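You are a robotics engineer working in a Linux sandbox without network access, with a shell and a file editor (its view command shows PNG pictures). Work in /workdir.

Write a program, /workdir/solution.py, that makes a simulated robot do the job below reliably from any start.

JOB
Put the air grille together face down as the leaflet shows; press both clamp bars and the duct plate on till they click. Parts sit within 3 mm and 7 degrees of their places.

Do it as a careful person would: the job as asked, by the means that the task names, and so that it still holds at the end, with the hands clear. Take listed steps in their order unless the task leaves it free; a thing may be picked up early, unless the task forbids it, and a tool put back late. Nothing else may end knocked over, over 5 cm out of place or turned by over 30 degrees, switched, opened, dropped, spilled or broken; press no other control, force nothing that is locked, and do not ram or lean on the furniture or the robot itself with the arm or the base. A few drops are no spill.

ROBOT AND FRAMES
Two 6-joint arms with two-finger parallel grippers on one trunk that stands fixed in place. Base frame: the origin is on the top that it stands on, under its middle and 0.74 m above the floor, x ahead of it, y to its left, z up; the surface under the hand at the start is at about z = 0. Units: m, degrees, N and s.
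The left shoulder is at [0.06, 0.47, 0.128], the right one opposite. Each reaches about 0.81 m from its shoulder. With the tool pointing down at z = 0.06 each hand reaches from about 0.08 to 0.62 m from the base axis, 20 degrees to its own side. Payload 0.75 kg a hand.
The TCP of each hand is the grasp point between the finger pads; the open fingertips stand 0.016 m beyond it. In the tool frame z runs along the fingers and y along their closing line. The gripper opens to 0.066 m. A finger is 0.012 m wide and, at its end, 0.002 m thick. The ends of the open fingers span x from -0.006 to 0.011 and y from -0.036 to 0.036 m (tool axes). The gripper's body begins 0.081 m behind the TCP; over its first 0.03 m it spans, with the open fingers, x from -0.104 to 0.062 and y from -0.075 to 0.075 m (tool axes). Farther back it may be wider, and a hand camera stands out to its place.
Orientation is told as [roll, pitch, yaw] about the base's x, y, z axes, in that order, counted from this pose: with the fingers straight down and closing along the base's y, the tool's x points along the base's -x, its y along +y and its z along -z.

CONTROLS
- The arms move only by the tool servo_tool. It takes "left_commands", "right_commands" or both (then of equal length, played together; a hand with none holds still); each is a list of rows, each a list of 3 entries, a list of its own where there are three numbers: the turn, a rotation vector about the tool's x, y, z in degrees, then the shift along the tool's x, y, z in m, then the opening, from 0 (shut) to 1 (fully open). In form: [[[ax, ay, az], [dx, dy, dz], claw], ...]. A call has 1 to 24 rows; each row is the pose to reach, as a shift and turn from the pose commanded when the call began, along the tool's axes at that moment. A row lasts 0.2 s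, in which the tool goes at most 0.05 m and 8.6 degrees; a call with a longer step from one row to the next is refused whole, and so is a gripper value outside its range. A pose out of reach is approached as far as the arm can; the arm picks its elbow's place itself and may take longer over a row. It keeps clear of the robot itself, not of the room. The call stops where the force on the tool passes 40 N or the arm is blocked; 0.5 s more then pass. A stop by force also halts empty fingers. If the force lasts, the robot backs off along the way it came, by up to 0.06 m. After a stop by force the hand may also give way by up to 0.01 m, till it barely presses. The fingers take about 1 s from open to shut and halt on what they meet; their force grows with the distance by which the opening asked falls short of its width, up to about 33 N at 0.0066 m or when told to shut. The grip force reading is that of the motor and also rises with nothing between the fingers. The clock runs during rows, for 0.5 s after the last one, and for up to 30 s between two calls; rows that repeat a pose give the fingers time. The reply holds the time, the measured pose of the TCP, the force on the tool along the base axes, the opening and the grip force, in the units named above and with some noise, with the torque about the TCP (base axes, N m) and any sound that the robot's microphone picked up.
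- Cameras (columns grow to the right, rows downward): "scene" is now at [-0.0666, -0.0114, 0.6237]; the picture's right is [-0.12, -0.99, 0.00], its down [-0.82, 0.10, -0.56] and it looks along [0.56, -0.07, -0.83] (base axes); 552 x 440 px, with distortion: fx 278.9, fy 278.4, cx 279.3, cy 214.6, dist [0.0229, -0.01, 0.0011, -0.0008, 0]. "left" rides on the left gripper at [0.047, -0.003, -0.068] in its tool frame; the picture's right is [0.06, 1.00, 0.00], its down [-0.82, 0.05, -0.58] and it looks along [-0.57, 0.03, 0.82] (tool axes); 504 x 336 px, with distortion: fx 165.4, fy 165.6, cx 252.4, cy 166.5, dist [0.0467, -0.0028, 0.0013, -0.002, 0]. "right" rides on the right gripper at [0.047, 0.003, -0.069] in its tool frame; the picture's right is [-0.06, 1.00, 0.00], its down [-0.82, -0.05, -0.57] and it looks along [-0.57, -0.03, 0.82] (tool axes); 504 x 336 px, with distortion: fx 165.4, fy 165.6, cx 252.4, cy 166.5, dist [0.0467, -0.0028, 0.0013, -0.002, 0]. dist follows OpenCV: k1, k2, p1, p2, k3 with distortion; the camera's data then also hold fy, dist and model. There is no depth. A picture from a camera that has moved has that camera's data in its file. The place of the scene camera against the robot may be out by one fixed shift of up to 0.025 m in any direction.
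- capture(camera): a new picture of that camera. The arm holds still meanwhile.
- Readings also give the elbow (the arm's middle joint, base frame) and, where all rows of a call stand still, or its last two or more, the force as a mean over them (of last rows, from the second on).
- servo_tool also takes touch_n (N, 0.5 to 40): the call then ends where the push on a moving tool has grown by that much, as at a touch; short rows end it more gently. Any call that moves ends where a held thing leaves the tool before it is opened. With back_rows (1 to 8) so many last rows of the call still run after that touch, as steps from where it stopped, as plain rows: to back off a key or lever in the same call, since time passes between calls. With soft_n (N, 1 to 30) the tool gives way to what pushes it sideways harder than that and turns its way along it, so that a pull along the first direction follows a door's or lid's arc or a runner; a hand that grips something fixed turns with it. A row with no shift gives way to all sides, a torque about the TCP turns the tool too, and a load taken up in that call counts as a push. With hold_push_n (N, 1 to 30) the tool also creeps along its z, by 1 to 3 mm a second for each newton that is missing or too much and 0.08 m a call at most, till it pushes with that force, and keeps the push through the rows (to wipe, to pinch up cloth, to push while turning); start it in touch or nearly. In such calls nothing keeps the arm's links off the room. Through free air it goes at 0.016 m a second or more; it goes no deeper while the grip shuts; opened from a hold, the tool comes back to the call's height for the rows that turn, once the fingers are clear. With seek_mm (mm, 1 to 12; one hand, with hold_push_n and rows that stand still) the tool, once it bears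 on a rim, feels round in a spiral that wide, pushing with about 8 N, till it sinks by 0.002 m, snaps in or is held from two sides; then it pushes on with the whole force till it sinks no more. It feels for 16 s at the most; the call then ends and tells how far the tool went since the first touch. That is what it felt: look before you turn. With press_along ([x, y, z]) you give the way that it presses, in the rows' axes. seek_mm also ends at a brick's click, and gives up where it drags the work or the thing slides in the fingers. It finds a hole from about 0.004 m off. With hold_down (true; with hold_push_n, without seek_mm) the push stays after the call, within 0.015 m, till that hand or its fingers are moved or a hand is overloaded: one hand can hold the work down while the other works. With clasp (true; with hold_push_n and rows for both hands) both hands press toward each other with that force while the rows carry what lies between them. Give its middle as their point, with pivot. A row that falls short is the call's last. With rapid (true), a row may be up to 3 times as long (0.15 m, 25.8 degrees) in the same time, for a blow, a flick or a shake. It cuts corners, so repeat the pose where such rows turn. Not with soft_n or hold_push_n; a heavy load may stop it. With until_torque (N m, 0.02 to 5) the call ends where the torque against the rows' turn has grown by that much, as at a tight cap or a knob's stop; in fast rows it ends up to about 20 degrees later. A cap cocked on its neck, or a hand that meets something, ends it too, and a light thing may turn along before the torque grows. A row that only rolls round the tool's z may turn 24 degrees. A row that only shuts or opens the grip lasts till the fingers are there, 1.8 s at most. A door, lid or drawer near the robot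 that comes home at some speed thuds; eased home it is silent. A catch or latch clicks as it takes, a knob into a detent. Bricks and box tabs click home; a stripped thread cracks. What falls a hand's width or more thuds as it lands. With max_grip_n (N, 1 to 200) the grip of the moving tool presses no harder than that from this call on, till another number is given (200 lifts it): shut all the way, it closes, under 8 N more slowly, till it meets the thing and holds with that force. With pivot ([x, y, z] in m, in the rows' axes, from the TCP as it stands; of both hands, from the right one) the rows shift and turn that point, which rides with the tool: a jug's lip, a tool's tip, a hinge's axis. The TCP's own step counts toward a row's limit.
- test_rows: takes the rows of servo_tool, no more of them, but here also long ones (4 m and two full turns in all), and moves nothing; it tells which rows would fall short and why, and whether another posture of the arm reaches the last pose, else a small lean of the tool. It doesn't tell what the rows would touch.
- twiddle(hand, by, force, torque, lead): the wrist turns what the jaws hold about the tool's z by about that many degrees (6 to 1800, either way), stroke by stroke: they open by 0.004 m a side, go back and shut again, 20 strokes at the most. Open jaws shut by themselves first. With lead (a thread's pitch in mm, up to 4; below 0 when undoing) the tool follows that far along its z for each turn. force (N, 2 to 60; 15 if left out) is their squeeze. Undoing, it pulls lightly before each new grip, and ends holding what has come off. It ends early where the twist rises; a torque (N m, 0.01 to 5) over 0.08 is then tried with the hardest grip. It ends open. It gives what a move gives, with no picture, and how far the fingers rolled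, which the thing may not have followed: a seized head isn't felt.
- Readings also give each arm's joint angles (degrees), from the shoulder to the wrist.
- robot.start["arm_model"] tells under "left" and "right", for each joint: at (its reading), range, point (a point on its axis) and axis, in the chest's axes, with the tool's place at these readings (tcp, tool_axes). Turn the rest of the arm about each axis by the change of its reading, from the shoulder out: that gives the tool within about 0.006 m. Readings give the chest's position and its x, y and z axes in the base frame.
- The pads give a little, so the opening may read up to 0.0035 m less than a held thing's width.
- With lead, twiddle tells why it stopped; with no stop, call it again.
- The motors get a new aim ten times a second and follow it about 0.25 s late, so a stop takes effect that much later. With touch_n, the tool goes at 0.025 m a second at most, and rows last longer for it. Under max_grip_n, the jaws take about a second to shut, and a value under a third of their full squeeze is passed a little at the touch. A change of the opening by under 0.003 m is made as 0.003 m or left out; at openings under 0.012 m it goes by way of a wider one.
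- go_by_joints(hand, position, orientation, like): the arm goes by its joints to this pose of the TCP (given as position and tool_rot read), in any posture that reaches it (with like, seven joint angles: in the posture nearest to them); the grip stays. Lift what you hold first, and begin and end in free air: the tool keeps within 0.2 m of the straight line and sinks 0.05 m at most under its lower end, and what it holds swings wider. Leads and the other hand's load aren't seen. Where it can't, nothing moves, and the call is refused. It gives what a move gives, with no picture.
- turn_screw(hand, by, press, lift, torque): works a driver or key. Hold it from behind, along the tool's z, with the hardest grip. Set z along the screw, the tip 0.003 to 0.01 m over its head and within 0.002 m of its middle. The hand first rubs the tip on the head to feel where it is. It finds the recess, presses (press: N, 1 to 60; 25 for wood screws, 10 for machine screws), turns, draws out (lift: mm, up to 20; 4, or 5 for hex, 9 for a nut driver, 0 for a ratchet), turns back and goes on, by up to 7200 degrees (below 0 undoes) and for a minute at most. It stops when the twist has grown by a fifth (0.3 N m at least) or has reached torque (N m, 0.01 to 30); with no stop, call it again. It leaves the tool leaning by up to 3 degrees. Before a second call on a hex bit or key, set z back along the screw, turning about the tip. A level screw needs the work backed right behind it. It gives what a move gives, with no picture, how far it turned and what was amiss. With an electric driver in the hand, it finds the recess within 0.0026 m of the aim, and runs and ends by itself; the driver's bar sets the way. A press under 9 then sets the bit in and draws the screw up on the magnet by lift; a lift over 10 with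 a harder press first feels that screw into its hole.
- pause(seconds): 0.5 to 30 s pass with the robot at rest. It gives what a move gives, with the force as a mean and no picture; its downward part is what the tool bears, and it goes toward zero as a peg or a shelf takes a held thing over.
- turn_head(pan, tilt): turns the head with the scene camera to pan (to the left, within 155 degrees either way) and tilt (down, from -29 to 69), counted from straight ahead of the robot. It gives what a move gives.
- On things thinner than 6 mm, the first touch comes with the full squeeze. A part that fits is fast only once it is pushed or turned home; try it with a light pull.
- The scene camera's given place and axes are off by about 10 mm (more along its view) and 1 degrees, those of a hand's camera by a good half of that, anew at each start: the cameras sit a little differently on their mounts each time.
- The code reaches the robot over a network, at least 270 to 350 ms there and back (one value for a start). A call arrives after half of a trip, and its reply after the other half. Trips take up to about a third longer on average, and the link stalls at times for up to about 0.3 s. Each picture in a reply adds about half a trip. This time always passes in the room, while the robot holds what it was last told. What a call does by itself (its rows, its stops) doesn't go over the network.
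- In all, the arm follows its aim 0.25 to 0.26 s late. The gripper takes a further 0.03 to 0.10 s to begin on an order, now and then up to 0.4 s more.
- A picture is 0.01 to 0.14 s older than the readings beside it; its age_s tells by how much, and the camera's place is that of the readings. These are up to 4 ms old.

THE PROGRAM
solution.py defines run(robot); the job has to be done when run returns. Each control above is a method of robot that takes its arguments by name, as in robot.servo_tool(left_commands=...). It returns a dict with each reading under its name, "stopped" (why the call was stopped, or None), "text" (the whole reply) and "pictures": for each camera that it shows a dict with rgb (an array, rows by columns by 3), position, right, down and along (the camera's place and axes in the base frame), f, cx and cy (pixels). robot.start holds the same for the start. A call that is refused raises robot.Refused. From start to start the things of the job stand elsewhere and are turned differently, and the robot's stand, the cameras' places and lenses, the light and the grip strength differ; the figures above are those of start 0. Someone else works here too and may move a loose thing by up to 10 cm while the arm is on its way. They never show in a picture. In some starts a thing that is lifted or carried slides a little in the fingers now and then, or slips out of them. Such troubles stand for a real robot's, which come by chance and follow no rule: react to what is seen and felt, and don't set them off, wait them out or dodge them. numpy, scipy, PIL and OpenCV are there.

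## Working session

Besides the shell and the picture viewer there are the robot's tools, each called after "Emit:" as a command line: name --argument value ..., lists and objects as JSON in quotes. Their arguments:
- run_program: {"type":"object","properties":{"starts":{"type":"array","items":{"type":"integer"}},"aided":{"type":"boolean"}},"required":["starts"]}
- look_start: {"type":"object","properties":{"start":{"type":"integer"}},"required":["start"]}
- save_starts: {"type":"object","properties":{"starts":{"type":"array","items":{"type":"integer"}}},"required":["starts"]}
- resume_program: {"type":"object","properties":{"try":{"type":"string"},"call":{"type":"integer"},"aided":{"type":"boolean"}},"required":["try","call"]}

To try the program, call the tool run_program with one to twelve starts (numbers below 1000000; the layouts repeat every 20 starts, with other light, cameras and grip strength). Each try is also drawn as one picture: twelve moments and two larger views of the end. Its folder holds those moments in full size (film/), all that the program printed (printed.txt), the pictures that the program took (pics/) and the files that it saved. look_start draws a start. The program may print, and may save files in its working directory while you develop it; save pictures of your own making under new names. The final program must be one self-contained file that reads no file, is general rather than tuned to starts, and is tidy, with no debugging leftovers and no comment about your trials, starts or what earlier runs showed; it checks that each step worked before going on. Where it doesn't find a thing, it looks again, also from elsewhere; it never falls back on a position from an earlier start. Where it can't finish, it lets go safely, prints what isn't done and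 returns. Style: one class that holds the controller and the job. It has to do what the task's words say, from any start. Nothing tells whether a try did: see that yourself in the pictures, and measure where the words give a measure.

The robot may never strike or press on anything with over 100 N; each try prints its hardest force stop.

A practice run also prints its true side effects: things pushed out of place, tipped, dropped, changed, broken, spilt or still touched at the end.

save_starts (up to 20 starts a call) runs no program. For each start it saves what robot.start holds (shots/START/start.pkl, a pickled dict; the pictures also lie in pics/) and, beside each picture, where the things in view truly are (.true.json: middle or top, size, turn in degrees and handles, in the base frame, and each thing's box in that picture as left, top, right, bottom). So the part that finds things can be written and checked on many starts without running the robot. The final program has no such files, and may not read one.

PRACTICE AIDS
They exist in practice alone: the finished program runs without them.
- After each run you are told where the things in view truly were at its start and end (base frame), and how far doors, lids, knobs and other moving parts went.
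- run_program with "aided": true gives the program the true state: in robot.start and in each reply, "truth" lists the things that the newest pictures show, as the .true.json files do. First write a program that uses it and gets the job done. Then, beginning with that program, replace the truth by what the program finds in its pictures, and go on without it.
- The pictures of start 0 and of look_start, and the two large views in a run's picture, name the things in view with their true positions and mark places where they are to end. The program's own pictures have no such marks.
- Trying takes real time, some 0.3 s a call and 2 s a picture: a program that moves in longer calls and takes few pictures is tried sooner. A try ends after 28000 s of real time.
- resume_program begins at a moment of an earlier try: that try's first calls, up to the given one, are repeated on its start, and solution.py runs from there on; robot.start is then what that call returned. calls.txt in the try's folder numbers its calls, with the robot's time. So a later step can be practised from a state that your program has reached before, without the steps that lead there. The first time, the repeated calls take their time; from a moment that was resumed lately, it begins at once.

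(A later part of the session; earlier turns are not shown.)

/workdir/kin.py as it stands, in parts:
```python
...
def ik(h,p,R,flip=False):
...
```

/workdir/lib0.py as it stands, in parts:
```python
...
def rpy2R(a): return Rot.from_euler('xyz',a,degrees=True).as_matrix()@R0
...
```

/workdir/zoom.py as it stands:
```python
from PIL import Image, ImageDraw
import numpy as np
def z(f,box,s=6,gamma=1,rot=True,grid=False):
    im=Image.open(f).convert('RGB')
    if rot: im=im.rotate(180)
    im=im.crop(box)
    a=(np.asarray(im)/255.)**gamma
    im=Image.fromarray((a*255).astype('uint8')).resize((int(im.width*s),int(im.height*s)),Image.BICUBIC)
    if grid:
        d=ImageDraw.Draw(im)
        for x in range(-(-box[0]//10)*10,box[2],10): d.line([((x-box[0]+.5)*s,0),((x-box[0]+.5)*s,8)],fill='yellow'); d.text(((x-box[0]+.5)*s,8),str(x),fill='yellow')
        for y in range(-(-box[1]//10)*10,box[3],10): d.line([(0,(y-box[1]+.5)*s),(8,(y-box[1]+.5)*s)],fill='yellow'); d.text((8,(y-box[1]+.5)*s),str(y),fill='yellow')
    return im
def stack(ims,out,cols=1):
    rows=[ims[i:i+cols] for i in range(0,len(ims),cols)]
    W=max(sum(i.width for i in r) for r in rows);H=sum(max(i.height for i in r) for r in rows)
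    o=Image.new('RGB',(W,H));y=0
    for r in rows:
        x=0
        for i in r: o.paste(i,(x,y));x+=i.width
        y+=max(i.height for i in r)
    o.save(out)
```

```bash
cd /workdir; python3 - <<'EOF'
import kin,numpy as np,pickle,glob
from lib0 import *
np.set_printoptions(precision=2,suppress=True,linewidth=200)
d=sorted(glob.glob('runs/*'))[-1]
L=pickle.load(open(d+'/log.pkl','rb'))
h='left'
for i,(t,r,c) in enumerate(L):
    qc=kin.ik(h,*c[h]); qm=kin.ik(h,r[h+'_position'],rpy2R(r[h+'_tool_rot']))
    if i==6: q0=qc
    if i<6: q0=qc
    if 48<i<110 and i%2: continue
    print(i,t[:1],r['time'],'c',np.round((c[h][0]-[0.28,0.02,0.12])*1000).astype(int),'e',np.round((r[h+'_position']-c[h][0])*1000,1),'qc',qc-q0,'qe',qm-qc)
print(L[6][1]['text'])
EOF
```

```text
0 m 2.5 c [121 297 100] e [-0.2 -0.1  0.1] qc [0. 0. 0. 0. 0. 0.] qe [ 0.03 -0.03  0.02  0.    0.01  0.03]
1 m 3.9 c [ 20 280  80] e [ 0.3  3.4 -0.9] qc [0. 0. 0. 0. 0. 0.] qe [-0.45 -0.13  0.31 -0.19  0.08 -0.53]
2 m 4.9 c [ 20 280  80] e [-0.5  3.9 -1.3] qc [0. 0. 0. 0. 0. 0.] qe [-0.44 -0.3   0.55 -0.19  0.01 -0.42]
3 m 5.9 c [ 20 280  80] e [-0.6  3.9 -1.4] qc [0. 0. 0. 0. 0. 0.] qe [-0.43 -0.32  0.58 -0.19 -0.01 -0.41]
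4 m 6.9 c [ 20 280  80] e [-0.7  3.9 -1.4] qc [0. 0. 0. 0. 0. 0.] qe [-0.42 -0.33  0.6  -0.19 -0.01 -0.4 ]
5 m 7.9 c [ 20 280  80] e [-0.8  4.  -1.5] qc [0. 0. 0. 0. 0. 0.] qe [-0.37 -0.32  0.6  -0.27  0.03 -0.33]
6 g 9.8 c [0 0 0] e [-2.1  4.4 -9.3] qc [0. 0. 0. 0. 0. 0.] qe [ 0.02  0.21  1.45 -0.07 -0.36  0.54]
7 p 11.1 c [0 0 0] e [-1.5  3.3 -9. ] qc [0. 0. 0. 0. 0. 0.] qe [-0.    0.41  1.05 -0.03 -0.25  0.41]
8 p 12.4 c [0 0 0] e [-1.5  3.1 -8.9] qc [0. 0. 0. 0. 0. 0.] qe [ 0.01  0.45  0.97 -0.03 -0.21  0.42]
9 p 14.2 c [0 0 0] e [-1.4  3.  -8.9] qc [0. 0. 0. 0. 0. 0.] qe [ 0.    0.48  0.92 -0.03 -0.19  0.31]
10 p 17.0 c [0 0 0] e [-1.3  2.9 -8.9] qc [0. 0. 0. 0. 0. 0.] qe [-0.    0.51  0.87 -0.03 -0.17  0.31]
11 p 21.8 c [0 0 0] e [-1.1  2.6 -9. ] qc [0. 0. 0. 0. 0. 0.] qe [-0.01  0.59  0.75 -0.03 -0.13  0.3 ]
12 p 30.6 c [0 0 0] e [-0.9  2.4 -9.2] qc [0. 0. 0. 0. 0. 0.] qe [-0.02  0.65  0.68 -0.03 -0.12  0.19]
13 m 31.6 c [0 0 0] e [-0.9  2.4 -9.3] qc [0. 0. 0. 0. 0. 0.] qe [-0.02  0.66  0.69 -0.03 -0.14  0.19]
14 m 32.6 c [0 0 0] e [-0.9  2.4 -9.3] qc [0. 0. 0. 0. 0. 0.] qe [-0.02  0.66  0.69 -0.03 -0.14  0.19]
15 m 33.6 c [0 0 0] e [-0.9  2.3 -9.3] qc [0. 0. 0. 0. 0. 0.] qe [-0.01  0.68  0.66 -0.03 -0.13  0.2 ]
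16 m 34.6 c [2 0 0] e [-2.9  2.3 -9.3] qc [-0.21  0.2  -0.34  0.    0.14 -0.21] qe [ 0.19  0.48  0.99 -0.03 -0.26  0.3 ]
17 m 35.7 c [4 0 0] e [-4.4  2.8 -8.5] qc [-0.41  0.4  -0.68  0.    0.27 -0.41] qe [ 0.34  0.27  1.19 -0.08 -0.16  0.36]
18 m 36.7 c [6 0 0] e [-4.5  2.4 -8.9] qc [-0.61  0.6  -1.02 -0.    0.42 -0.61] qe [ 0.37  0.35  1.14 -0.08 -0.19  0.39]
19 m 37.7 c [8 0 0] e [-4.8  1.8 -9.2] qc [-0.82  0.81 -1.37  0.    0.56 -0.82] qe [ 0.43  0.44  1.03 -0.09 -0.18  0.45]
20 m 38.7 c [10  0  0] e [-4.4  1.6 -9.6] qc [-1.02  1.02 -1.72  0.    0.7  -1.02] qe [ 0.4   0.53  0.96 -0.09 -0.19  0.42]
21 m 39.7 c [12  0  0] e [-4.6  2.4 -9.7] qc [-1.22  1.23 -2.08  0.    0.85 -1.22] qe [ 0.38  0.34  1.29 -0.1  -0.34  0.4 ]
22 m 40.7 c [14  0  0] e [ -4.2   2.  -10.1] qc [-1.42  1.45 -2.44 -0.    1.   -1.42] qe [ 0.36  0.47  1.15 -0.1  -0.32  0.38]
23 m 41.7 c [16  0  0] e [-4.8  2.4 -9.3] qc [-1.62  1.66 -2.81  0.    1.15 -1.62] qe [ 0.4   0.3   1.29 -0.11 -0.29  0.42]
24 m 42.7 c [14  0  0] e [-2.7  2.3 -9.5] qc [-1.42  1.45 -2.44 -0.    1.   -1.42] qe [ 0.19  0.55  0.9  -0.11 -0.15  0.21]
25 m 43.8 c [12  0  0] e [-0.6  2.2 -9.5] qc [-1.22  1.23 -2.08  0.    0.85 -1.22] qe [-0.01  0.79  0.49 -0.11  0.02  0.01]
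26 m 44.8 c [10  0  0] e [ 1.5  2.  -9.8] qc [-1.02  1.02 -1.72  0.    0.7  -1.02] qe [-0.21  1.07  0.08 -0.11  0.15 -0.2 ]
27 m 45.8 c [8 0 0] e [  1.    2.1 -12.1] qc [-0.82  0.81 -1.37  0.    0.56 -0.82] qe [-0.17  1.24  0.23 -0.11  0.05 -0.25]
28 m 46.8 c [6 0 0] e [  2.    3.  -14.5] qc [-0.61  0.6  -1.02 -0.    0.42 -0.61] qe [-0.32  1.42  0.39 -0.1  -0.07 -0.29]
29 m 47.8 c [4 0 0] e [  1.6   2.9 -16.5] qc [-0.41  0.4  -0.68  0.    0.27 -0.41] qe [-0.27  1.65  0.41 -0.1  -0.08 -0.35]
30 m 48.8 c [2 0 0] e [  2.4   2.8 -17. ] qc [-0.21  0.2  -0.34  0.    0.14 -0.21] qe [-0.33  1.83  0.19 -0.14  0.04 -0.3 ]
31 m 49.8 c [0 0 0] e [  2.1   2.4 -18.1] qc [0. 0. 0. 0. 0. 0.] qe [-0.32  1.96  0.19 -0.04 -0.05 -0.4 ]
32 m 50.9 c [-2  0  0] e [  2.    2.7 -17.6] qc [ 0.21 -0.2   0.33  0.   -0.13  0.21] qe [-0.33  1.87  0.25 -0.03 -0.02 -0.41]
33 m 51.9 c [-4  0  0] e [  1.9   2.2 -17.5] qc [ 0.41 -0.39  0.66  0.   -0.27  0.41] qe [-0.26  1.92  0.15 -0.11 -0.01 -0.33]
34 m 52.9 c [-6  0  0] e [  2.    2.7 -17.1] qc [ 0.62 -0.58  0.98  0.   -0.4   0.62] qe [-0.3   1.82  0.26 -0.11 -0.02 -0.37]
35 m 53.9 c [-8  0  0] e [  2.1   1.8 -17.7] qc [ 0.83 -0.77  1.3   0.   -0.52  0.83] qe [-0.27  2.03  0.02 -0.1   0.01 -0.34]
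36 m 54.9 c [-10   0   0] e [  1.7   2.6 -17. ] qc [ 1.04 -0.96  1.61  0.   -0.65  1.04] qe [-0.27  1.8   0.27 -0.09 -0.02 -0.34]
37 m 55.9 c [-12   0   0] e [  1.4   2.1 -17.3] qc [ 1.25 -1.15  1.92 -0.   -0.78  1.25] qe [-0.2   1.96  0.08 -0.13  0.11 -0.27]
38 m 56.9 c [-14   0   0] e [  1.3   2.4 -16.6] qc [ 1.46 -1.33  2.23 -0.   -0.9   1.46] qe [-0.22  1.79  0.23 -0.08  0.04 -0.3 ]
39 m 57.9 c [-16   0   0] e [  2.1   2.6 -16.9] qc [ 1.67 -1.51  2.53  0.   -1.02  1.67] qe [-0.32  1.83  0.22 -0.07  0.01 -0.3 ]
40 m 58.9 c [-14   0   0] e [ -0.3   2.4 -16.7] qc [ 1.46 -1.33  2.23 -0.   -0.9   1.46] qe [-0.06  1.65  0.49 -0.07 -0.07 -0.03]
41 m 60.0 c [-12   0   0] e [ -2.4   2.7 -16.5] qc [ 1.25 -1.15  1.92 -0.   -0.78  1.25] qe [ 0.17  1.46  0.77 -0.11 -0.08  0.1 ]
42 m 61.0 c [-10   0   0] e [ -4.4   2.6 -15.5] qc [ 1.04 -0.96  1.61  0.   -0.65  1.04] qe [ 0.38  1.25  0.92 -0.11 -0.02  0.41]
43 m 62.0 c [-8  0  0] e [ -4.1   2.1 -13.7] qc [ 0.83 -0.77  1.3   0.   -0.52  0.83] qe [ 0.36  1.07  0.87 -0.08 -0.1   0.38]
44 m 63.0 c [-6  0  0] e [ -4.2   1.7 -11.5] qc [ 0.62 -0.58  0.98  0.   -0.4   0.62] qe [ 0.39  0.88  0.75 -0.09 -0.02  0.41]
45 m 64.0 c [-4  0  0] e [ -4.2   2.1 -10.8] qc [ 0.41 -0.39  0.66  0.   -0.27  0.41] qe [ 0.36  0.7   0.92 -0.06 -0.1   0.37]
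46 m 65.0 c [-2  0  0] e [-3.4  2.  -9.1] qc [ 0.21 -0.2   0.33  0.   -0.13  0.21] qe [ 0.28  0.56  0.82 -0.07 -0.08  0.29]
47 m 66.0 c [0 0 0] e [-3.6  2.4 -8.9] qc [0. 0. 0. 0. 0. 0.] qe [ 0.28  0.45  0.96 -0.07 -0.12  0.3 ]
48 m 67.0 c [0 2 0] e [-3.2  0.6 -8.9] qc [-0.1  -0.4   0.68 -0.   -0.27 -0.1 ] qe [ 0.33  0.85  0.29 -0.07  0.16  0.34]
50 m 69.0 c [0 6 0] e [ -2.4   0.3 -15.5] qc [-0.3  -1.2   2.01 -0.   -0.81 -0.3 ] qe [ 0.28  1.64  0.26 -0.12 -0.06  0.31]
52 m 71.1 c [ 0 10  0] e [ -2.6  -0.7 -17.3] qc [-0.51 -1.98  3.31  0.   -1.33 -0.51] qe [ 0.36  2.06 -0.07 -0.12  0.07  0.39]
54 m 73.1 c [ 0 14  0] e [ -2.6   0.4 -17.4] qc [-0.72 -2.75  4.58  0.   -1.83 -0.72] qe [ 0.29  1.79  0.42 -0.09 -0.24  0.32]
56 m 75.1 c [ 0 14  0] e [ -2.8   2.2 -16.7] qc [-0.72 -2.75  4.58  0.   -1.83 -0.72] qe [ 0.23  1.47  0.83 -0.13 -0.24  0.27]
58 m 77.1 c [ 0 10  0] e [ -1.7   4.1 -12.3] qc [-0.51 -1.98  3.31  0.   -1.33 -0.51] qe [-0.    0.79  1.08 -0.09 -0.13  0.02]
60 m 79.2 c [0 6 0] e [ 0.2  4.5 -8.8] qc [-0.3  -1.2   2.01 -0.   -0.81 -0.3 ] qe [-0.22  0.42  1.01 -0.09 -0.13 -0.2 ]
62 m 81.2 c [0 2 0] e [ 0.8  4.9 -9.3] qc [-0.1  -0.4   0.68 -0.   -0.27 -0.1 ] qe [-0.3   0.4   1.13 -0.09 -0.23 -0.28]
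64 m 83.2 c [ 0 -2  0] e [ 0.1  5.3 -9.3] qc [ 0.1   0.41 -0.69  0.    0.28  0.1 ] qe [-0.24  0.24  1.4  -0.08 -0.34 -0.23]
66 m 85.2 c [ 0 -6  0] e [ 1.4  5.4 -9.8] qc [ 0.3   1.23 -2.09  0.    0.85  0.3 ] qe [-0.38  0.34  1.31 -0.08 -0.36 -0.36]
68 m 87.3 c [  0 -10   0] e [ 1.2  5.3 -9.3] qc [ 0.49  2.08 -3.52 -0.    1.45  0.49] qe [-0.35  0.31  1.27 -0.08 -0.28 -0.44]
70 m 89.3 c [  0 -14   0] e [ 1.3  5.  -9.7] qc [ 0.69  2.94 -5.   -0.    2.06  0.69] qe [-0.34  0.38  1.23 -0.07 -0.3  -0.43]
72 m 91.3 c [  0 -14   0] e [ 1.8  1.7 -9.5] qc [ 0.69  2.94 -5.   -0.    2.06  0.69] qe [-0.22  1.02  0.07 -0.11  0.08 -0.2 ]
74 m 93.3 c [  0 -10   0] e [ -0.2   1.2 -17.1] qc [ 0.49  2.08 -3.52 -0.    1.45  0.49] qe [ 0.02  1.78  0.25 -0.15 -0.1  -0.05]
76 m 95.4 c [ 0 -6  0] e [ -1.9   0.7 -19.2] qc [ 0.3   1.23 -2.09  0.    0.85  0.3 ] qe [ 0.22  1.97  0.35 -0.14 -0.17  0.25]
78 m 97.4 c [ 0 -2  0] e [ -2.6  -0.3 -18.1] qc [ 0.1   0.41 -0.69  0.    0.28  0.1 ] qe [ 0.32  2.    0.1  -0.1  -0.05  0.35]
80 m 99.4 c [0 0 2] e [ -2.6  -0.6 -19.4] qc [ 0.   -0.05 -0.29 -0.    0.35 -0.  ] qe [ 0.34  2.1   0.21 -0.1  -0.25  0.37]
82 m 101.4 c [0 0 6] e [ -3.    1.  -20.3] qc [ 0.   -0.16 -0.89  0.    1.05  0.  ] qe [ 0.3   1.9   0.72 -0.1  -0.34  0.33]
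84 m 103.5 c [ 0  0 10] e [ -3.5   3.2 -22.1] qc [ 0.   -0.25 -1.5  -0.    1.75  0.  ] qe [ 0.26  1.85  1.17 -0.14 -0.2   0.3 ]
86 m 105.5 c [ 0  0 14] e [ -3.2   2.8 -22.1] qc [ 0.   -0.33 -2.14  0.    2.46 -0.  ] qe [ 0.23  1.84  1.18 -0.1  -0.29  0.26]
88 m 107.5 c [ 0  0 14] e [ -3.    2.2 -19.8] qc [ 0.   -0.33 -2.14  0.    2.46 -0.  ] qe [ 0.26  1.81  0.79 -0.14 -0.    0.29]
90 m 109.5 c [ 0  0 10] e [ -1.5  -0.1 -15.3] qc [ 0.   -0.25 -1.5  -0.    1.75  0.  ] qe [ 0.2   1.73  0.04 -0.11  0.07  0.23]
92 m 111.5 c [0 0 6] e [ -1.5   0.  -14.2] qc [ 0.   -0.16 -0.89  0.    1.05  0.  ] qe [ 0.22  1.59  0.05 -0.16  0.05  0.24]
94 m 113.6 c [0 0 2] e [ -1.3   0.4 -12.4] qc [ 0.   -0.05 -0.29 -0.    0.35 -0.  ] qe [ 0.14  1.36  0.1  -0.07  0.06  0.16]
96 m 115.6 c [ 0  0 -2] e [ -1.6   0.9 -12.5] qc [ 0.    0.06  0.29  0.   -0.35  0.  ] qe [ 0.17  1.33  0.18 -0.12  0.1   0.19]
98 m 117.6 c [ 0  0 -6] e [ -1.5   0.9 -11. ] qc [ 0.    0.18  0.85 -0.   -1.03  0.  ] qe [ 0.16  1.13  0.22 -0.12  0.04  0.28]
100 m 119.6 c [  0   0 -10] e [ -1.2   0.9 -10.1] qc [ 0.    0.31  1.4   0.   -1.71  0.  ] qe [ 0.13  0.97  0.32 -0.12 -0.12  0.25]
102 m 121.7 c [  0   0 -14] e [-1.2  1.1 -9. ] qc [ 0.    0.45  1.94  0.   -2.39 -0.  ] qe [ 0.1   0.84  0.33 -0.08 -0.09  0.22]
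104 m 123.7 c [  0   0 -14] e [ -1.2   1.1 -10. ] qc [ 0.    0.45  1.94  0.   -2.39 -0.  ] qe [ 0.1   0.88  0.45 -0.08 -0.26  0.22]
106 m 125.7 c [  0   0 -10] e [ -2.2   3.4 -13.8] qc [ 0.    0.31  1.4   0.   -1.71  0.  ] qe [ 0.08  0.98  1.03 -0.07 -0.27  0.2 ]
108 m 127.7 c [ 0  0 -6] e [ -2.4   3.7 -15.8] qc [ 0.    0.18  0.85 -0.   -1.03  0.  ] qe [ 0.09  1.12  1.18 -0.07 -0.33  0.21]
110 m 129.8 c [ 0  0 -2] e [ -2.5   3.7 -16.6] qc [ 0.    0.06  0.29  0.   -0.35  0.  ] qe [ 0.13  1.25  1.12 -0.15 -0.22  0.27]
111 m 130.8 c [0 0 0] e [ -2.    2.9 -16.2] qc [0. 0. 0. 0. 0. 0.] qe [ 0.11  1.35  0.86 -0.11 -0.15  0.13]
112 m 131.8 c [0 0 0] e [ -2.1   3.3 -14.6] qc [0.  0.  0.  0.  0.  0.5] qe [ 0.08  1.31  0.63 -0.06  0.25 -0.3 ]
113 m 132.8 c [0 0 0] e [ -2.3   2.9 -14.2] qc [ 0.  0.  0. -0.  0.  1.] qe [ 0.09  1.29  0.59 -0.    0.23 -0.39]
114 m 133.8 c [0 0 0] e [ -2.2   2.7 -14. ] qc [0.  0.  0.  0.  0.  1.5] qe [ 0.09  1.33  0.48  0.01  0.3  -0.4 ]
115 m 134.9 c [0 0 0] e [ -1.9   1.7 -13.5] qc [ 0.  0.  0. -0.  0.  2.] qe [ 0.08  1.3   0.43  0.07  0.06 -0.41]
116 m 135.9 c [0 0 0] e [ -2.1   2.2 -13.3] qc [0.  0.  0.  0.  0.  1.5] qe [0.06 1.27 0.43 0.12 0.21 0.16]
117 m 136.9 c [0 0 0] e [ -2.    2.1 -13.2] qc [ 0.  0.  0. -0.  0.  1.] qe [0.06 1.3  0.37 0.11 0.25 0.36]
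118 m 137.9 c [0 0 0] e [ -2.    2.1 -13.1] qc [0.  0.  0.  0.  0.  0.5] qe [0.06 1.3  0.35 0.1  0.27 0.56]
119 m 138.9 c [0 0 0] e [ -1.9   2.  -13. ] qc [0. 0. 0. 0. 0. 0.] qe [0.05 1.25 0.41 0.11 0.17 0.05]
120 m 140.0 c [0 0 0] e [ -1.7   1.7 -13. ] qc [ 0.   0.   0.   0.   0.  -0.5] qe [0.03 1.26 0.39 0.15 0.09 0.32]
121 m 141.0 c [0 0 0] e [ -1.5   1.3 -13. ] qc [ 0.  0.  0.  0.  0. -1.] qe [ 0.05  1.26  0.39  0.09 -0.04  0.55]
122 m 142.0 c [0 0 0] e [ -1.3   0.7 -13.3] qc [ 0.   0.   0.   0.   0.  -1.5] qe [ 0.03  1.27  0.43  0.17 -0.26  0.42]
123 m 143.0 c [0 0 0] e [ -1.2   2.4 -14. ] qc [ 0.  0.  0.  0.  0. -2.] qe [ 0.07  1.28  0.56 -0.16 -0.01  0.8 ]
124 m 144.0 c [0 0 0] e [ -1.2   2.4 -13.9] qc [ 0.   0.   0.   0.   0.  -1.5] qe [ 0.07  1.27  0.55 -0.16  0.01  0.3 ]
125 m 145.0 c [0 0 0] e [ -1.2   2.4 -13.8] qc [ 0.  0.  0.  0.  0. -1.] qe [ 0.07  1.27  0.54 -0.16  0.03 -0.2 ]
126 m 146.0 c [0 0 0] e [ -1.2   2.4 -13.7] qc [ 0.   0.   0.   0.   0.  -0.5] qe [ 0.06  1.27  0.52 -0.15  0.05 -0.51]
127 m 147.0 c [0 0 0] e [ -1.2   2.4 -13.6] qc [0. 0. 0. 0. 0. 0.] qe [ 0.05  1.26  0.51 -0.13  0.07 -0.22]
128 m 148.4 c [  0   0 100] e [-1.6  0.7 -9.2] qc [  0.     1.4  -21.59   0.    20.19   0.  ] qe [ 0.22  0.43  1.08 -0.22 -0.16 -0.23]
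129 m 149.5 c [  0   0 100] e [-1.5  0.5 -8.7] qc [  0.     1.4  -21.59   0.    20.19   0.  ] qe [ 0.18  0.58  0.71 -0.13  0.09 -0.24]
130 m 150.5 c [  0   0 100] e [-1.5  0.7 -8.5] qc [  0.     1.4  -21.59   0.    20.19   0.  ] qe [ 0.17  0.54  0.75 -0.13  0.1  -0.25]
131 m 151.5 c [  0   0 100] e [-1.4  0.6 -8.5] qc [  0.     1.4  -21.59   0.    20.19   0.  ] qe [ 0.2   0.53  0.76 -0.22  0.05 -0.24]
132 m 152.5 c [  0   0 100] e [-1.4  0.6 -8.5] qc [  0.     1.4  -21.59   0.    20.19   0.  ] qe [ 0.2   0.53  0.76 -0.22  0.05 -0.14]
133 p 156.3 c [  0   0 100] e [-1.1  0.4 -8.4] qc [  0.     1.4  -21.59   0.    20.19   0.  ] qe [ 0.16  0.54  0.73 -0.18 -0.01 -0.17]
134 m 157.7 c [0 0 0] e [ -0.5   1.9 -13.8] qc [0. 0. 0. 0. 0. 0.] qe [ 0.    1.44  0.24 -0.12  0.15 -0.07]
135 m 158.7 c [0 0 0] e [ -0.6   1.9 -14.8] qc [0. 0. 0. 0. 0. 0.] qe [ 0.01  1.46  0.39 -0.12 -0.02 -0.06]
136 m 159.7 c [0 0 0] e [ -0.7   2.  -14.8] qc [0. 0. 0. 0. 0. 0.] qe [ 0.02  1.43  0.44 -0.12 -0.04 -0.05]
137 m 160.7 c [0 0 0] e [ -0.7   2.  -14.8] qc [0. 0. 0. 0. 0. 0.] qe [ 0.02  1.43  0.44 -0.12 -0.04 -0.05]
138 m 161.8 c [0 0 0] e [ -0.8   2.1 -14.8] qc [0. 0. 0. 0. 0. 0.] qe [ 0.02  1.4   0.5  -0.12 -0.07 -0.05]
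139 p 165.6 c [0 0 0] e [ -1.    2.3 -14.7] qc [0. 0. 0. 0. 0. 0.] qe [ 0.04  1.34  0.58 -0.12 -0.09 -0.04]
140 m 167.0 c [  0 100   0] e [ -1.7  -1.  -11.1] qc [ -6.1  -17.24  27.     0.    -9.76  -6.1 ] qe [ 0.35  1.75 -0.3  -0.16  0.34  0.71]
141 m 168.0 c [  0 100   0] e [ -2.2  -0.  -11.3] qc [ -6.1  -17.24  27.     0.    -9.76  -6.1 ] qe [ 0.34  1.56  0.01 -0.16  0.21  0.6 ]
142 m 169.0 c [  0 100   0] e [ -2.2   0.1 -11.3] qc [ -6.1  -17.24  27.     0.    -9.76  -6.1 ] qe [ 0.33  1.54  0.04 -0.16  0.2   0.59]
143 m 170.0 c [  0 100   0] e [ -2.2   0.2 -11.2] qc [ -6.1  -17.24  27.     0.    -9.76  -6.1 ] qe [ 0.32  1.52  0.05 -0.16  0.21  0.58]
144 m 171.0 c [  0 100   0] e [ -2.2   0.3 -11.1] qc [ -6.1  -17.24  27.     0.    -9.76  -6.1 ] qe [ 0.31  1.5   0.06 -0.16  0.22  0.57]
145 p 174.8 c [  0 100   0] e [ -2.    0.4 -11. ] qc [ -6.1  -17.24  27.     0.    -9.76  -6.1 ] qe [ 0.28  1.5   0.04 -0.17  0.24  0.54]
146 m 176.2 c [0 0 0] e [-0.7  5.4 -9. ] qc [0. 0. 0. 0. 0. 0.] qe [-0.13  0.28  1.28 -0.17 -0.08 -0.2 ]
147 m 177.2 c [0 0 0] e [-0.4  4.6 -8.3] qc [0. 0. 0. 0. 0. 0.] qe [-0.1   0.34  1.04 -0.22 -0.04 -0.17]
148 m 178.2 c [0 0 0] e [-0.4  4.5 -8.3] qc [0. 0. 0. 0. 0. 0.] qe [-0.1   0.36  1.01 -0.22 -0.02 -0.17]
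149 m 179.3 c [0 0 0] e [-0.4  4.4 -8.2] qc [0. 0. 0. 0. 0. 0.] qe [-0.09  0.38  0.96 -0.22  0.01 -0.16]
150 m 180.3 c [0 0 0] e [-0.4  4.2 -8.2] qc [0. 0. 0. 0. 0. 0.] qe [-0.1   0.35  1.01 -0.17 -0.1  -0.17]
151 p 184.1 c [0 0 0] e [-0.4  3.6 -8.2] qc [0. 0. 0. 0. 0. 0.] qe [-0.07  0.47  0.8  -0.17 -0.02 -0.14]
152 m 185.5 c [-100    0    0] e [  1.1   2.8 -14.6] qc [11.12 -7.4  12.1   0.   -4.7  11.12] qe [-0.15  1.65  0.25 -0.17  0.23 -0.4 ]
153 m 186.5 c [-100    0    0] e [  1.    3.2 -14.8] qc [11.12 -7.4  12.1   0.   -4.7  11.12] qe [-0.15  1.58  0.41 -0.17  0.15 -0.3 ]
154 m 187.5 c [-100    0    0] e [  1.    3.2 -14.7] qc [11.12 -7.4  12.1   0.   -4.7  11.12] qe [-0.15  1.57  0.39 -0.17  0.17 -0.3 ]
155 m 188.5 c [-100    0    0] e [  1.    3.3 -14.6] qc [11.12 -7.4  12.1   0.   -4.7  11.12] qe [-0.15  1.55  0.41 -0.17  0.17 -0.31]
156 m 189.5 c [-100    0    0] e [  0.9   3.5 -14.7] qc [11.12 -7.4  12.1   0.   -4.7  11.12] qe [-0.15  1.51  0.49 -0.17  0.13 -0.3 ]
157 p 193.3 c [-100    0    0] e [  0.8   3.7 -14.4] qc [11.12 -7.4  12.1   0.   -4.7  11.12] qe [-0.15  1.38  0.63 -0.14  0.02 -0.31]
158 m 194.7 c [0 0 0] e [-4.7  6.2 -9.6] qc [0. 0. 0. 0. 0. 0.] qe [ 0.23 -0.24  2.28 -0.15 -0.55  0.66]
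159 m 195.8 c [0 0 0] e [-4.1  5.5 -9.6] qc [0. 0. 0. 0. 0. 0.] qe [ 0.21 -0.05  1.95 -0.15 -0.42  0.54]
160 m 196.8 c [0 0 0] e [-4.1  5.4 -9.5] qc [0. 0. 0. 0. 0. 0.] qe [ 0.21 -0.03  1.9  -0.15 -0.39  0.54]
161 m 197.8 c [0 0 0] e [-4.   5.3 -9.5] qc [0. 0. 0. 0. 0. 0.] qe [ 0.23 -0.11  2.02 -0.2  -0.57  0.56]
162 m 198.8 c [0 0 0] e [-3.9  5.2 -9.4] qc [0. 0. 0. 0. 0. 0.] qe [ 0.22 -0.08  1.96 -0.2  -0.53  0.56]
163 p 202.6 c [0 0 0] e [-3.7  5.  -9.5] qc [0. 0. 0. 0. 0. 0.] qe [ 0.21 -0.02  1.87 -0.2  -0.51  0.54]
164 m 203.6 c [  0   0 -30] e [-2.1  2.2 -4.7] qc [ 0.    1.11  3.93  0.   -5.04  0.  ] qe [ 0.17  0.2   0.57 -0.17  0.03  0.51]
165 m 204.6 c [  0   0 -30] e [-1.9  2.4 -5.3] qc [ 0.    1.11  3.93  0.   -5.04  0.  ] qe [ 0.12  0.15  0.79 -0.13 -0.22  0.45]
166 m 205.6 c [  0   0 -30] e [-2.   2.5 -5.5] qc [ 0.    1.11  3.93  0.   -5.04  0.  ] qe [ 0.15  0.2   0.75 -0.17 -0.13  0.49]
167 m 206.6 c [  0   0 -30] e [-2.   2.6 -5.7] qc [ 0.    1.11  3.93  0.   -5.04  0.  ] qe [ 0.14  0.19  0.8  -0.17 -0.18  0.48]
168 m 207.6 c [  0   0 -30] e [-2.1  2.5 -5.9] qc [ 0.    1.11  3.93  0.   -5.04  0.  ] qe [ 0.16  0.21  0.81 -0.17 -0.2   0.5 ]
169 p 211.4 c [  0   0 -30] e [-2.2  2.7 -6.6] qc [ 0.    1.11  3.93  0.   -5.04  0.  ] qe [ 0.17  0.26  0.85 -0.21 -0.21  0.52]
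170 m 212.5 c [0 0 0] e [ -2.9   3.4 -18.5] qc [0. 0. 0. 0. 0. 0.] qe [ 0.22  1.46  1.13 -0.23 -0.26  0.47]
171 m 213.5 c [0 0 0] e [ -2.9   3.4 -17.5] qc [0. 0. 0. 0. 0. 0.] qe [ 0.22  1.42  1.   -0.23 -0.09  0.47]
172 m 214.5 c [0 0 0] e [ -2.9   3.3 -17.3] qc [0. 0. 0. 0. 0. 0.] qe [ 0.21  1.37  1.06 -0.19 -0.18  0.45]
173 m 215.5 c [0 0 0] e [ -2.8   3.2 -17. ] qc [0. 0. 0. 0. 0. 0.] qe [ 0.2   1.38  0.97 -0.19 -0.11  0.45]
174 m 216.5 c [0 0 0] e [ -2.6   3.2 -16.8] qc [0. 0. 0. 0. 0. 0.] qe [ 0.18  1.4   0.91 -0.19 -0.06  0.42]
175 p 220.3 c [0 0 0] e [ -2.3   2.7 -16.1] qc [0. 0. 0. 0. 0. 0.] qe [ 0.2   1.4   0.77 -0.24 -0.06  0.44]
time: 9.8
left_position: [0.2779, 0.0244, 0.1107]
left_tool_rot: [-0.5, 1.2, -89.5]
left_wrist_force: [-3.6, 7.1, -1.5]
left_torque: [0.04, 0.03, 0.11]
left_grip_width: 0.0661
left_finger_force: 0.1
left_joint angles: [63.9, 30.6, 0.0, 68.0, -0.1, 82.7, -25.6]
left_elbow: [0.15, 0.2871, 0.3559]
right_position: [0.2994, -0.3991, 0.2492]
right_tool_rot: [0.7, 0.0, 0.1]
right_wrist_force: [4.1, 1.7, 1.3]
right_torque: [-0.02, -0.03, -0.07]
right_grip_width: 0.0661
right_finger_force: 0.0
right_joint angles: [16.0, -20.6, 0.0, 107.0, 0.7, 93.6, 15.9]
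right_elbow: [0.0118, -0.4842, 0.43]
chest position: [0.0, 0.0, 0.1279]
chest axes: [[1.0, 0.0, 0.0], [0.0, 1.0, 0.0], [0.0, 0.0, 1.0]]
head pan, tilt: [-7.0, 55.6]
```

```bash
cd /workdir
cat > geo.py <<'EOF'
import numpy as np, cv2, json, pickle
from scipy.spatial.transform import Rotation as Rot
from PIL import Image
def T_(R=np.eye(3),p=(0,0,0)):
    T=np.eye(4);T[:3,:3]=R;T[:3,3]=p;return T
def Tz(x,y,z,yaw): return T_(Rot.from_euler('z',yaw,degrees=True).as_matrix(),(x,y,z))
def ap(T,P): return np.asarray(P)@T[:3,:3].T+T[:3,3]
def tw(v): return T_(Rot.from_rotvec(v[3:]).as_matrix(),v[:3])
inv=np.linalg.inv
class Pic:
    def __init__(s,d):
        s.rgb=d['rgb'];s.f=np.array([d['f'],d['fy']]);s.c=np.array([d['cx'],d['cy']]);s.k=np.array(d['dist'])
        R=np.array([d['right'],d['down'],d['along']]).T
        s.T=T_(Rot.from_matrix(R).as_matrix(),d['position'])
    def proj(s,P):
        P=np.asarray(P);z=np.maximum(P[...,2],1e-4);x=P[...,0]/z;y=P[...,1]/z;r=np.minimum(x*x+y*y,6);k=s.k
        g=1+k[0]*r+k[1]*r*r
        return np.stack([x*g+2*k[2]*x*y+k[3]*(r+2*x*x),y*g+k[2]*(r+2*y*y)+2*k[3]*x*y],-1)*s.f+s.c
    def ray(s,uv):
        t=(np.asarray(uv,float)-s.c)/s.f;x=t.copy()
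        for i in range(12):
            P=np.concatenate([x,np.ones(x.shape[:-1]+(1,))],-1)
            x=x+(t-(s.proj(P)-s.c)/s.f)*0.8
        return np.concatenate([x,np.ones(x.shape[:-1]+(1,))],-1)
def load(f):
    d=json.load(open(f.replace('.png','.json')));d['rgb']=np.array(Image.open(f).convert('RGB'));return Pic(d)
EOF
python3 -c "
from zoom import *
P='runs/005_start0/pics/'
stack([z(P+'044_left.png',(120,150,400,336),5.5,0.6,grid=True)],'v/a.png')
stack([z(P+'041_left.png',(130,160,450,336),5,0.5,grid=True),z(P+'027_left.png',(50,260,400,336),4.6,0.5,grid=True)],'v/b.png')
"
```

```text
(no output)
```

View /workdir/v/a.png

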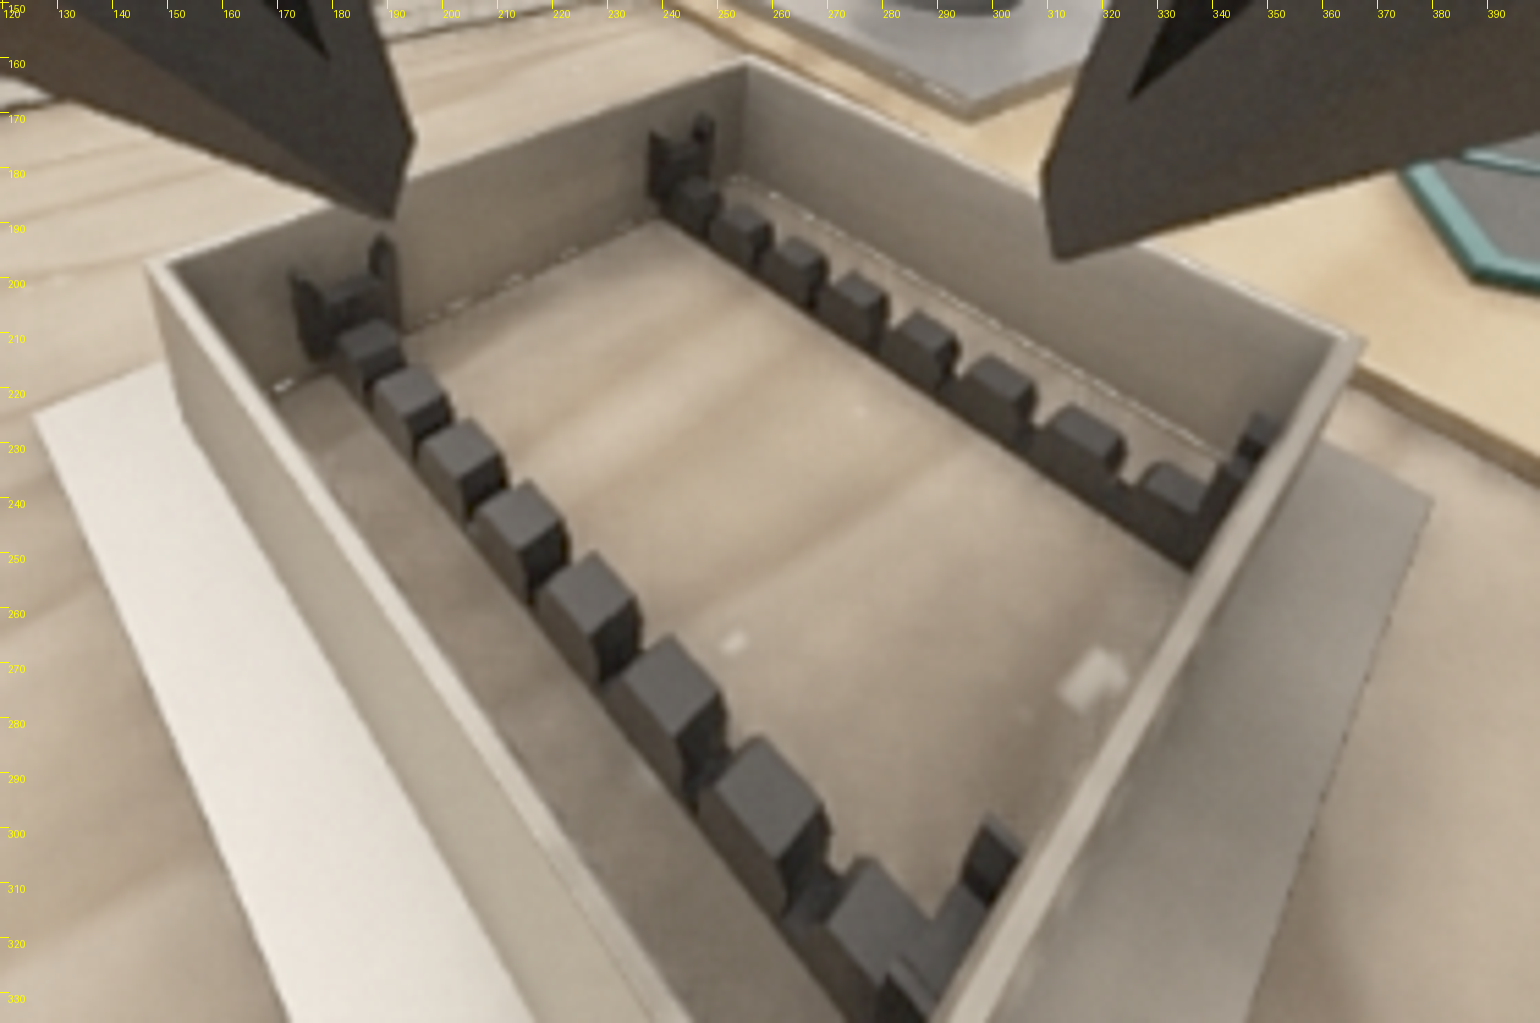

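```bash
cd /workdir; cat > m1.py <<'EOF'
from geo import *
from scipy.optimize import least_squares
np.set_printoptions(precision=4,suppress=True,linewidth=200)
pic=load('runs/005_start0/pics/044_left.png')
def uv(X,Y): return [503-(120+X/5.5-.5),335-(150+Y/5.5-.5)]
TF=Tz(0.335,0.02,0,-84)
obs=np.array([uv(748,66),uv(167,266),uv(1333,338),uv(33,415),uv(1435,502),uv(742,178),uv(182,417)])
def pts(a): return np.array([[a,a,.044],[-a,a,.044],[a,-a,.044],[-.105,.105,.002],[.105,-.105,.002],[a,a,0.001],[-a-.003,a+.003,.002]])
def cam(x): return T_(Rot.from_rotvec(x[3:6]).as_matrix()@pic.T[:3,:3],pic.T[:3,3]+x[:3])
def res(x): return (pic.proj(ap(inv(cam(x))@TF,pts(x[6])))-obs).ravel()
r=least_squares(res,[0]*6+[0.08]);print(r.x[:3],np.degrees(r.x[3:6]),r.x[6],r.fun)
C=inv(TF)@cam(r.x)
def hit(X,Y,ax,val):
    d=C[:3,:3]@pic.ray(uv(X,Y));o=C[:3,3];return (o+d*(val-o[ax])/d[ax])*1000
print('comb far base',hit(660,218,2,0),hit(1190,572,2,0))
print('comb near base',hit(330,372,2,0),hit(845,1020,2,0))
for z in (0.008,0.010,0.012,0.014,0.016):
    print(z,'tooth',hit(760,736,2,z),hit(713,780,2,z),hit(778,855,2,z),hit(825,803,2,z), 'far',hit(1075,405,2,z),hit(1046,423,2,z))
print('post',hit(292,272,1,.08),hit(383,235,1,.08),hit(650,132,1,.08),hit(708,115,1,.08),'seat',hit(352,272,1,.08))
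EOF
python3 m1.py
```

```text
[-0.0067 -0.0012  0.0016] [-1.2676  2.7154  3.7393] 0.0801481169294659 [ 0.2406  0.7849  0.3189  0.724  -0.1951  0.1099 -0.3189  0.0514  0.0702 -0.3901  0.9182 -0.4891 -0.6185 -0.8077]
comb far base [47.2043 80.4683  0.    ] [ 49.4479 -77.282    0.    ]
comb near base [-54.1567  80.1868   0.    ] [-51.4889 -72.3617   0.    ]
0.008 tooth [-39.4827 -44.905    8.    ] [-48.9379 -44.3689   8.    ] [-48.4278 -56.9312   8.    ] [-38.7752 -57.3108   8.    ] far [ 64.7261 -44.1319   8.    ] [ 54.4638 -42.5288   8.    ]
0.01 tooth [-40.3965 -45.566   10.    ] [-49.7259 -45.037   10.    ] [-49.2225 -57.4322  10.    ] [-39.6984 -57.8067  10.    ] far [ 62.4255 -44.8032  10.    ] [ 52.2997 -43.2214  10.    ]
0.012 tooth [-41.3103 -46.227   12.    ] [-50.5139 -45.7052  12.    ] [-50.0173 -57.9331  12.    ] [-40.6216 -58.3026  12.    ] far [ 60.1248 -45.4745  12.    ] [ 50.1356 -43.914   12.    ]
0.014 tooth [-42.2241 -46.888   14.    ] [-51.3018 -46.3733  14.    ] [-50.812 -58.434  14.   ] [-41.5448 -58.7985  14.    ] far [ 57.8242 -46.1458  14.    ] [ 47.9715 -44.6066  14.    ]
0.016 tooth [-43.1379 -47.549   16.    ] [-52.0898 -47.0414  16.    ] [-51.6068 -58.935   16.    ] [-42.468  -59.2943  16.    ] far [ 55.5235 -46.8171  16.    ] [ 45.8075 -45.2992  16.    ]
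post [-58.4615  80.      31.0757] [-38.12    80.      31.6731] [41.7055 80.     32.1477] [64.6921 80.     30.3944] seat [-46.1227  80.      25.0489]
```

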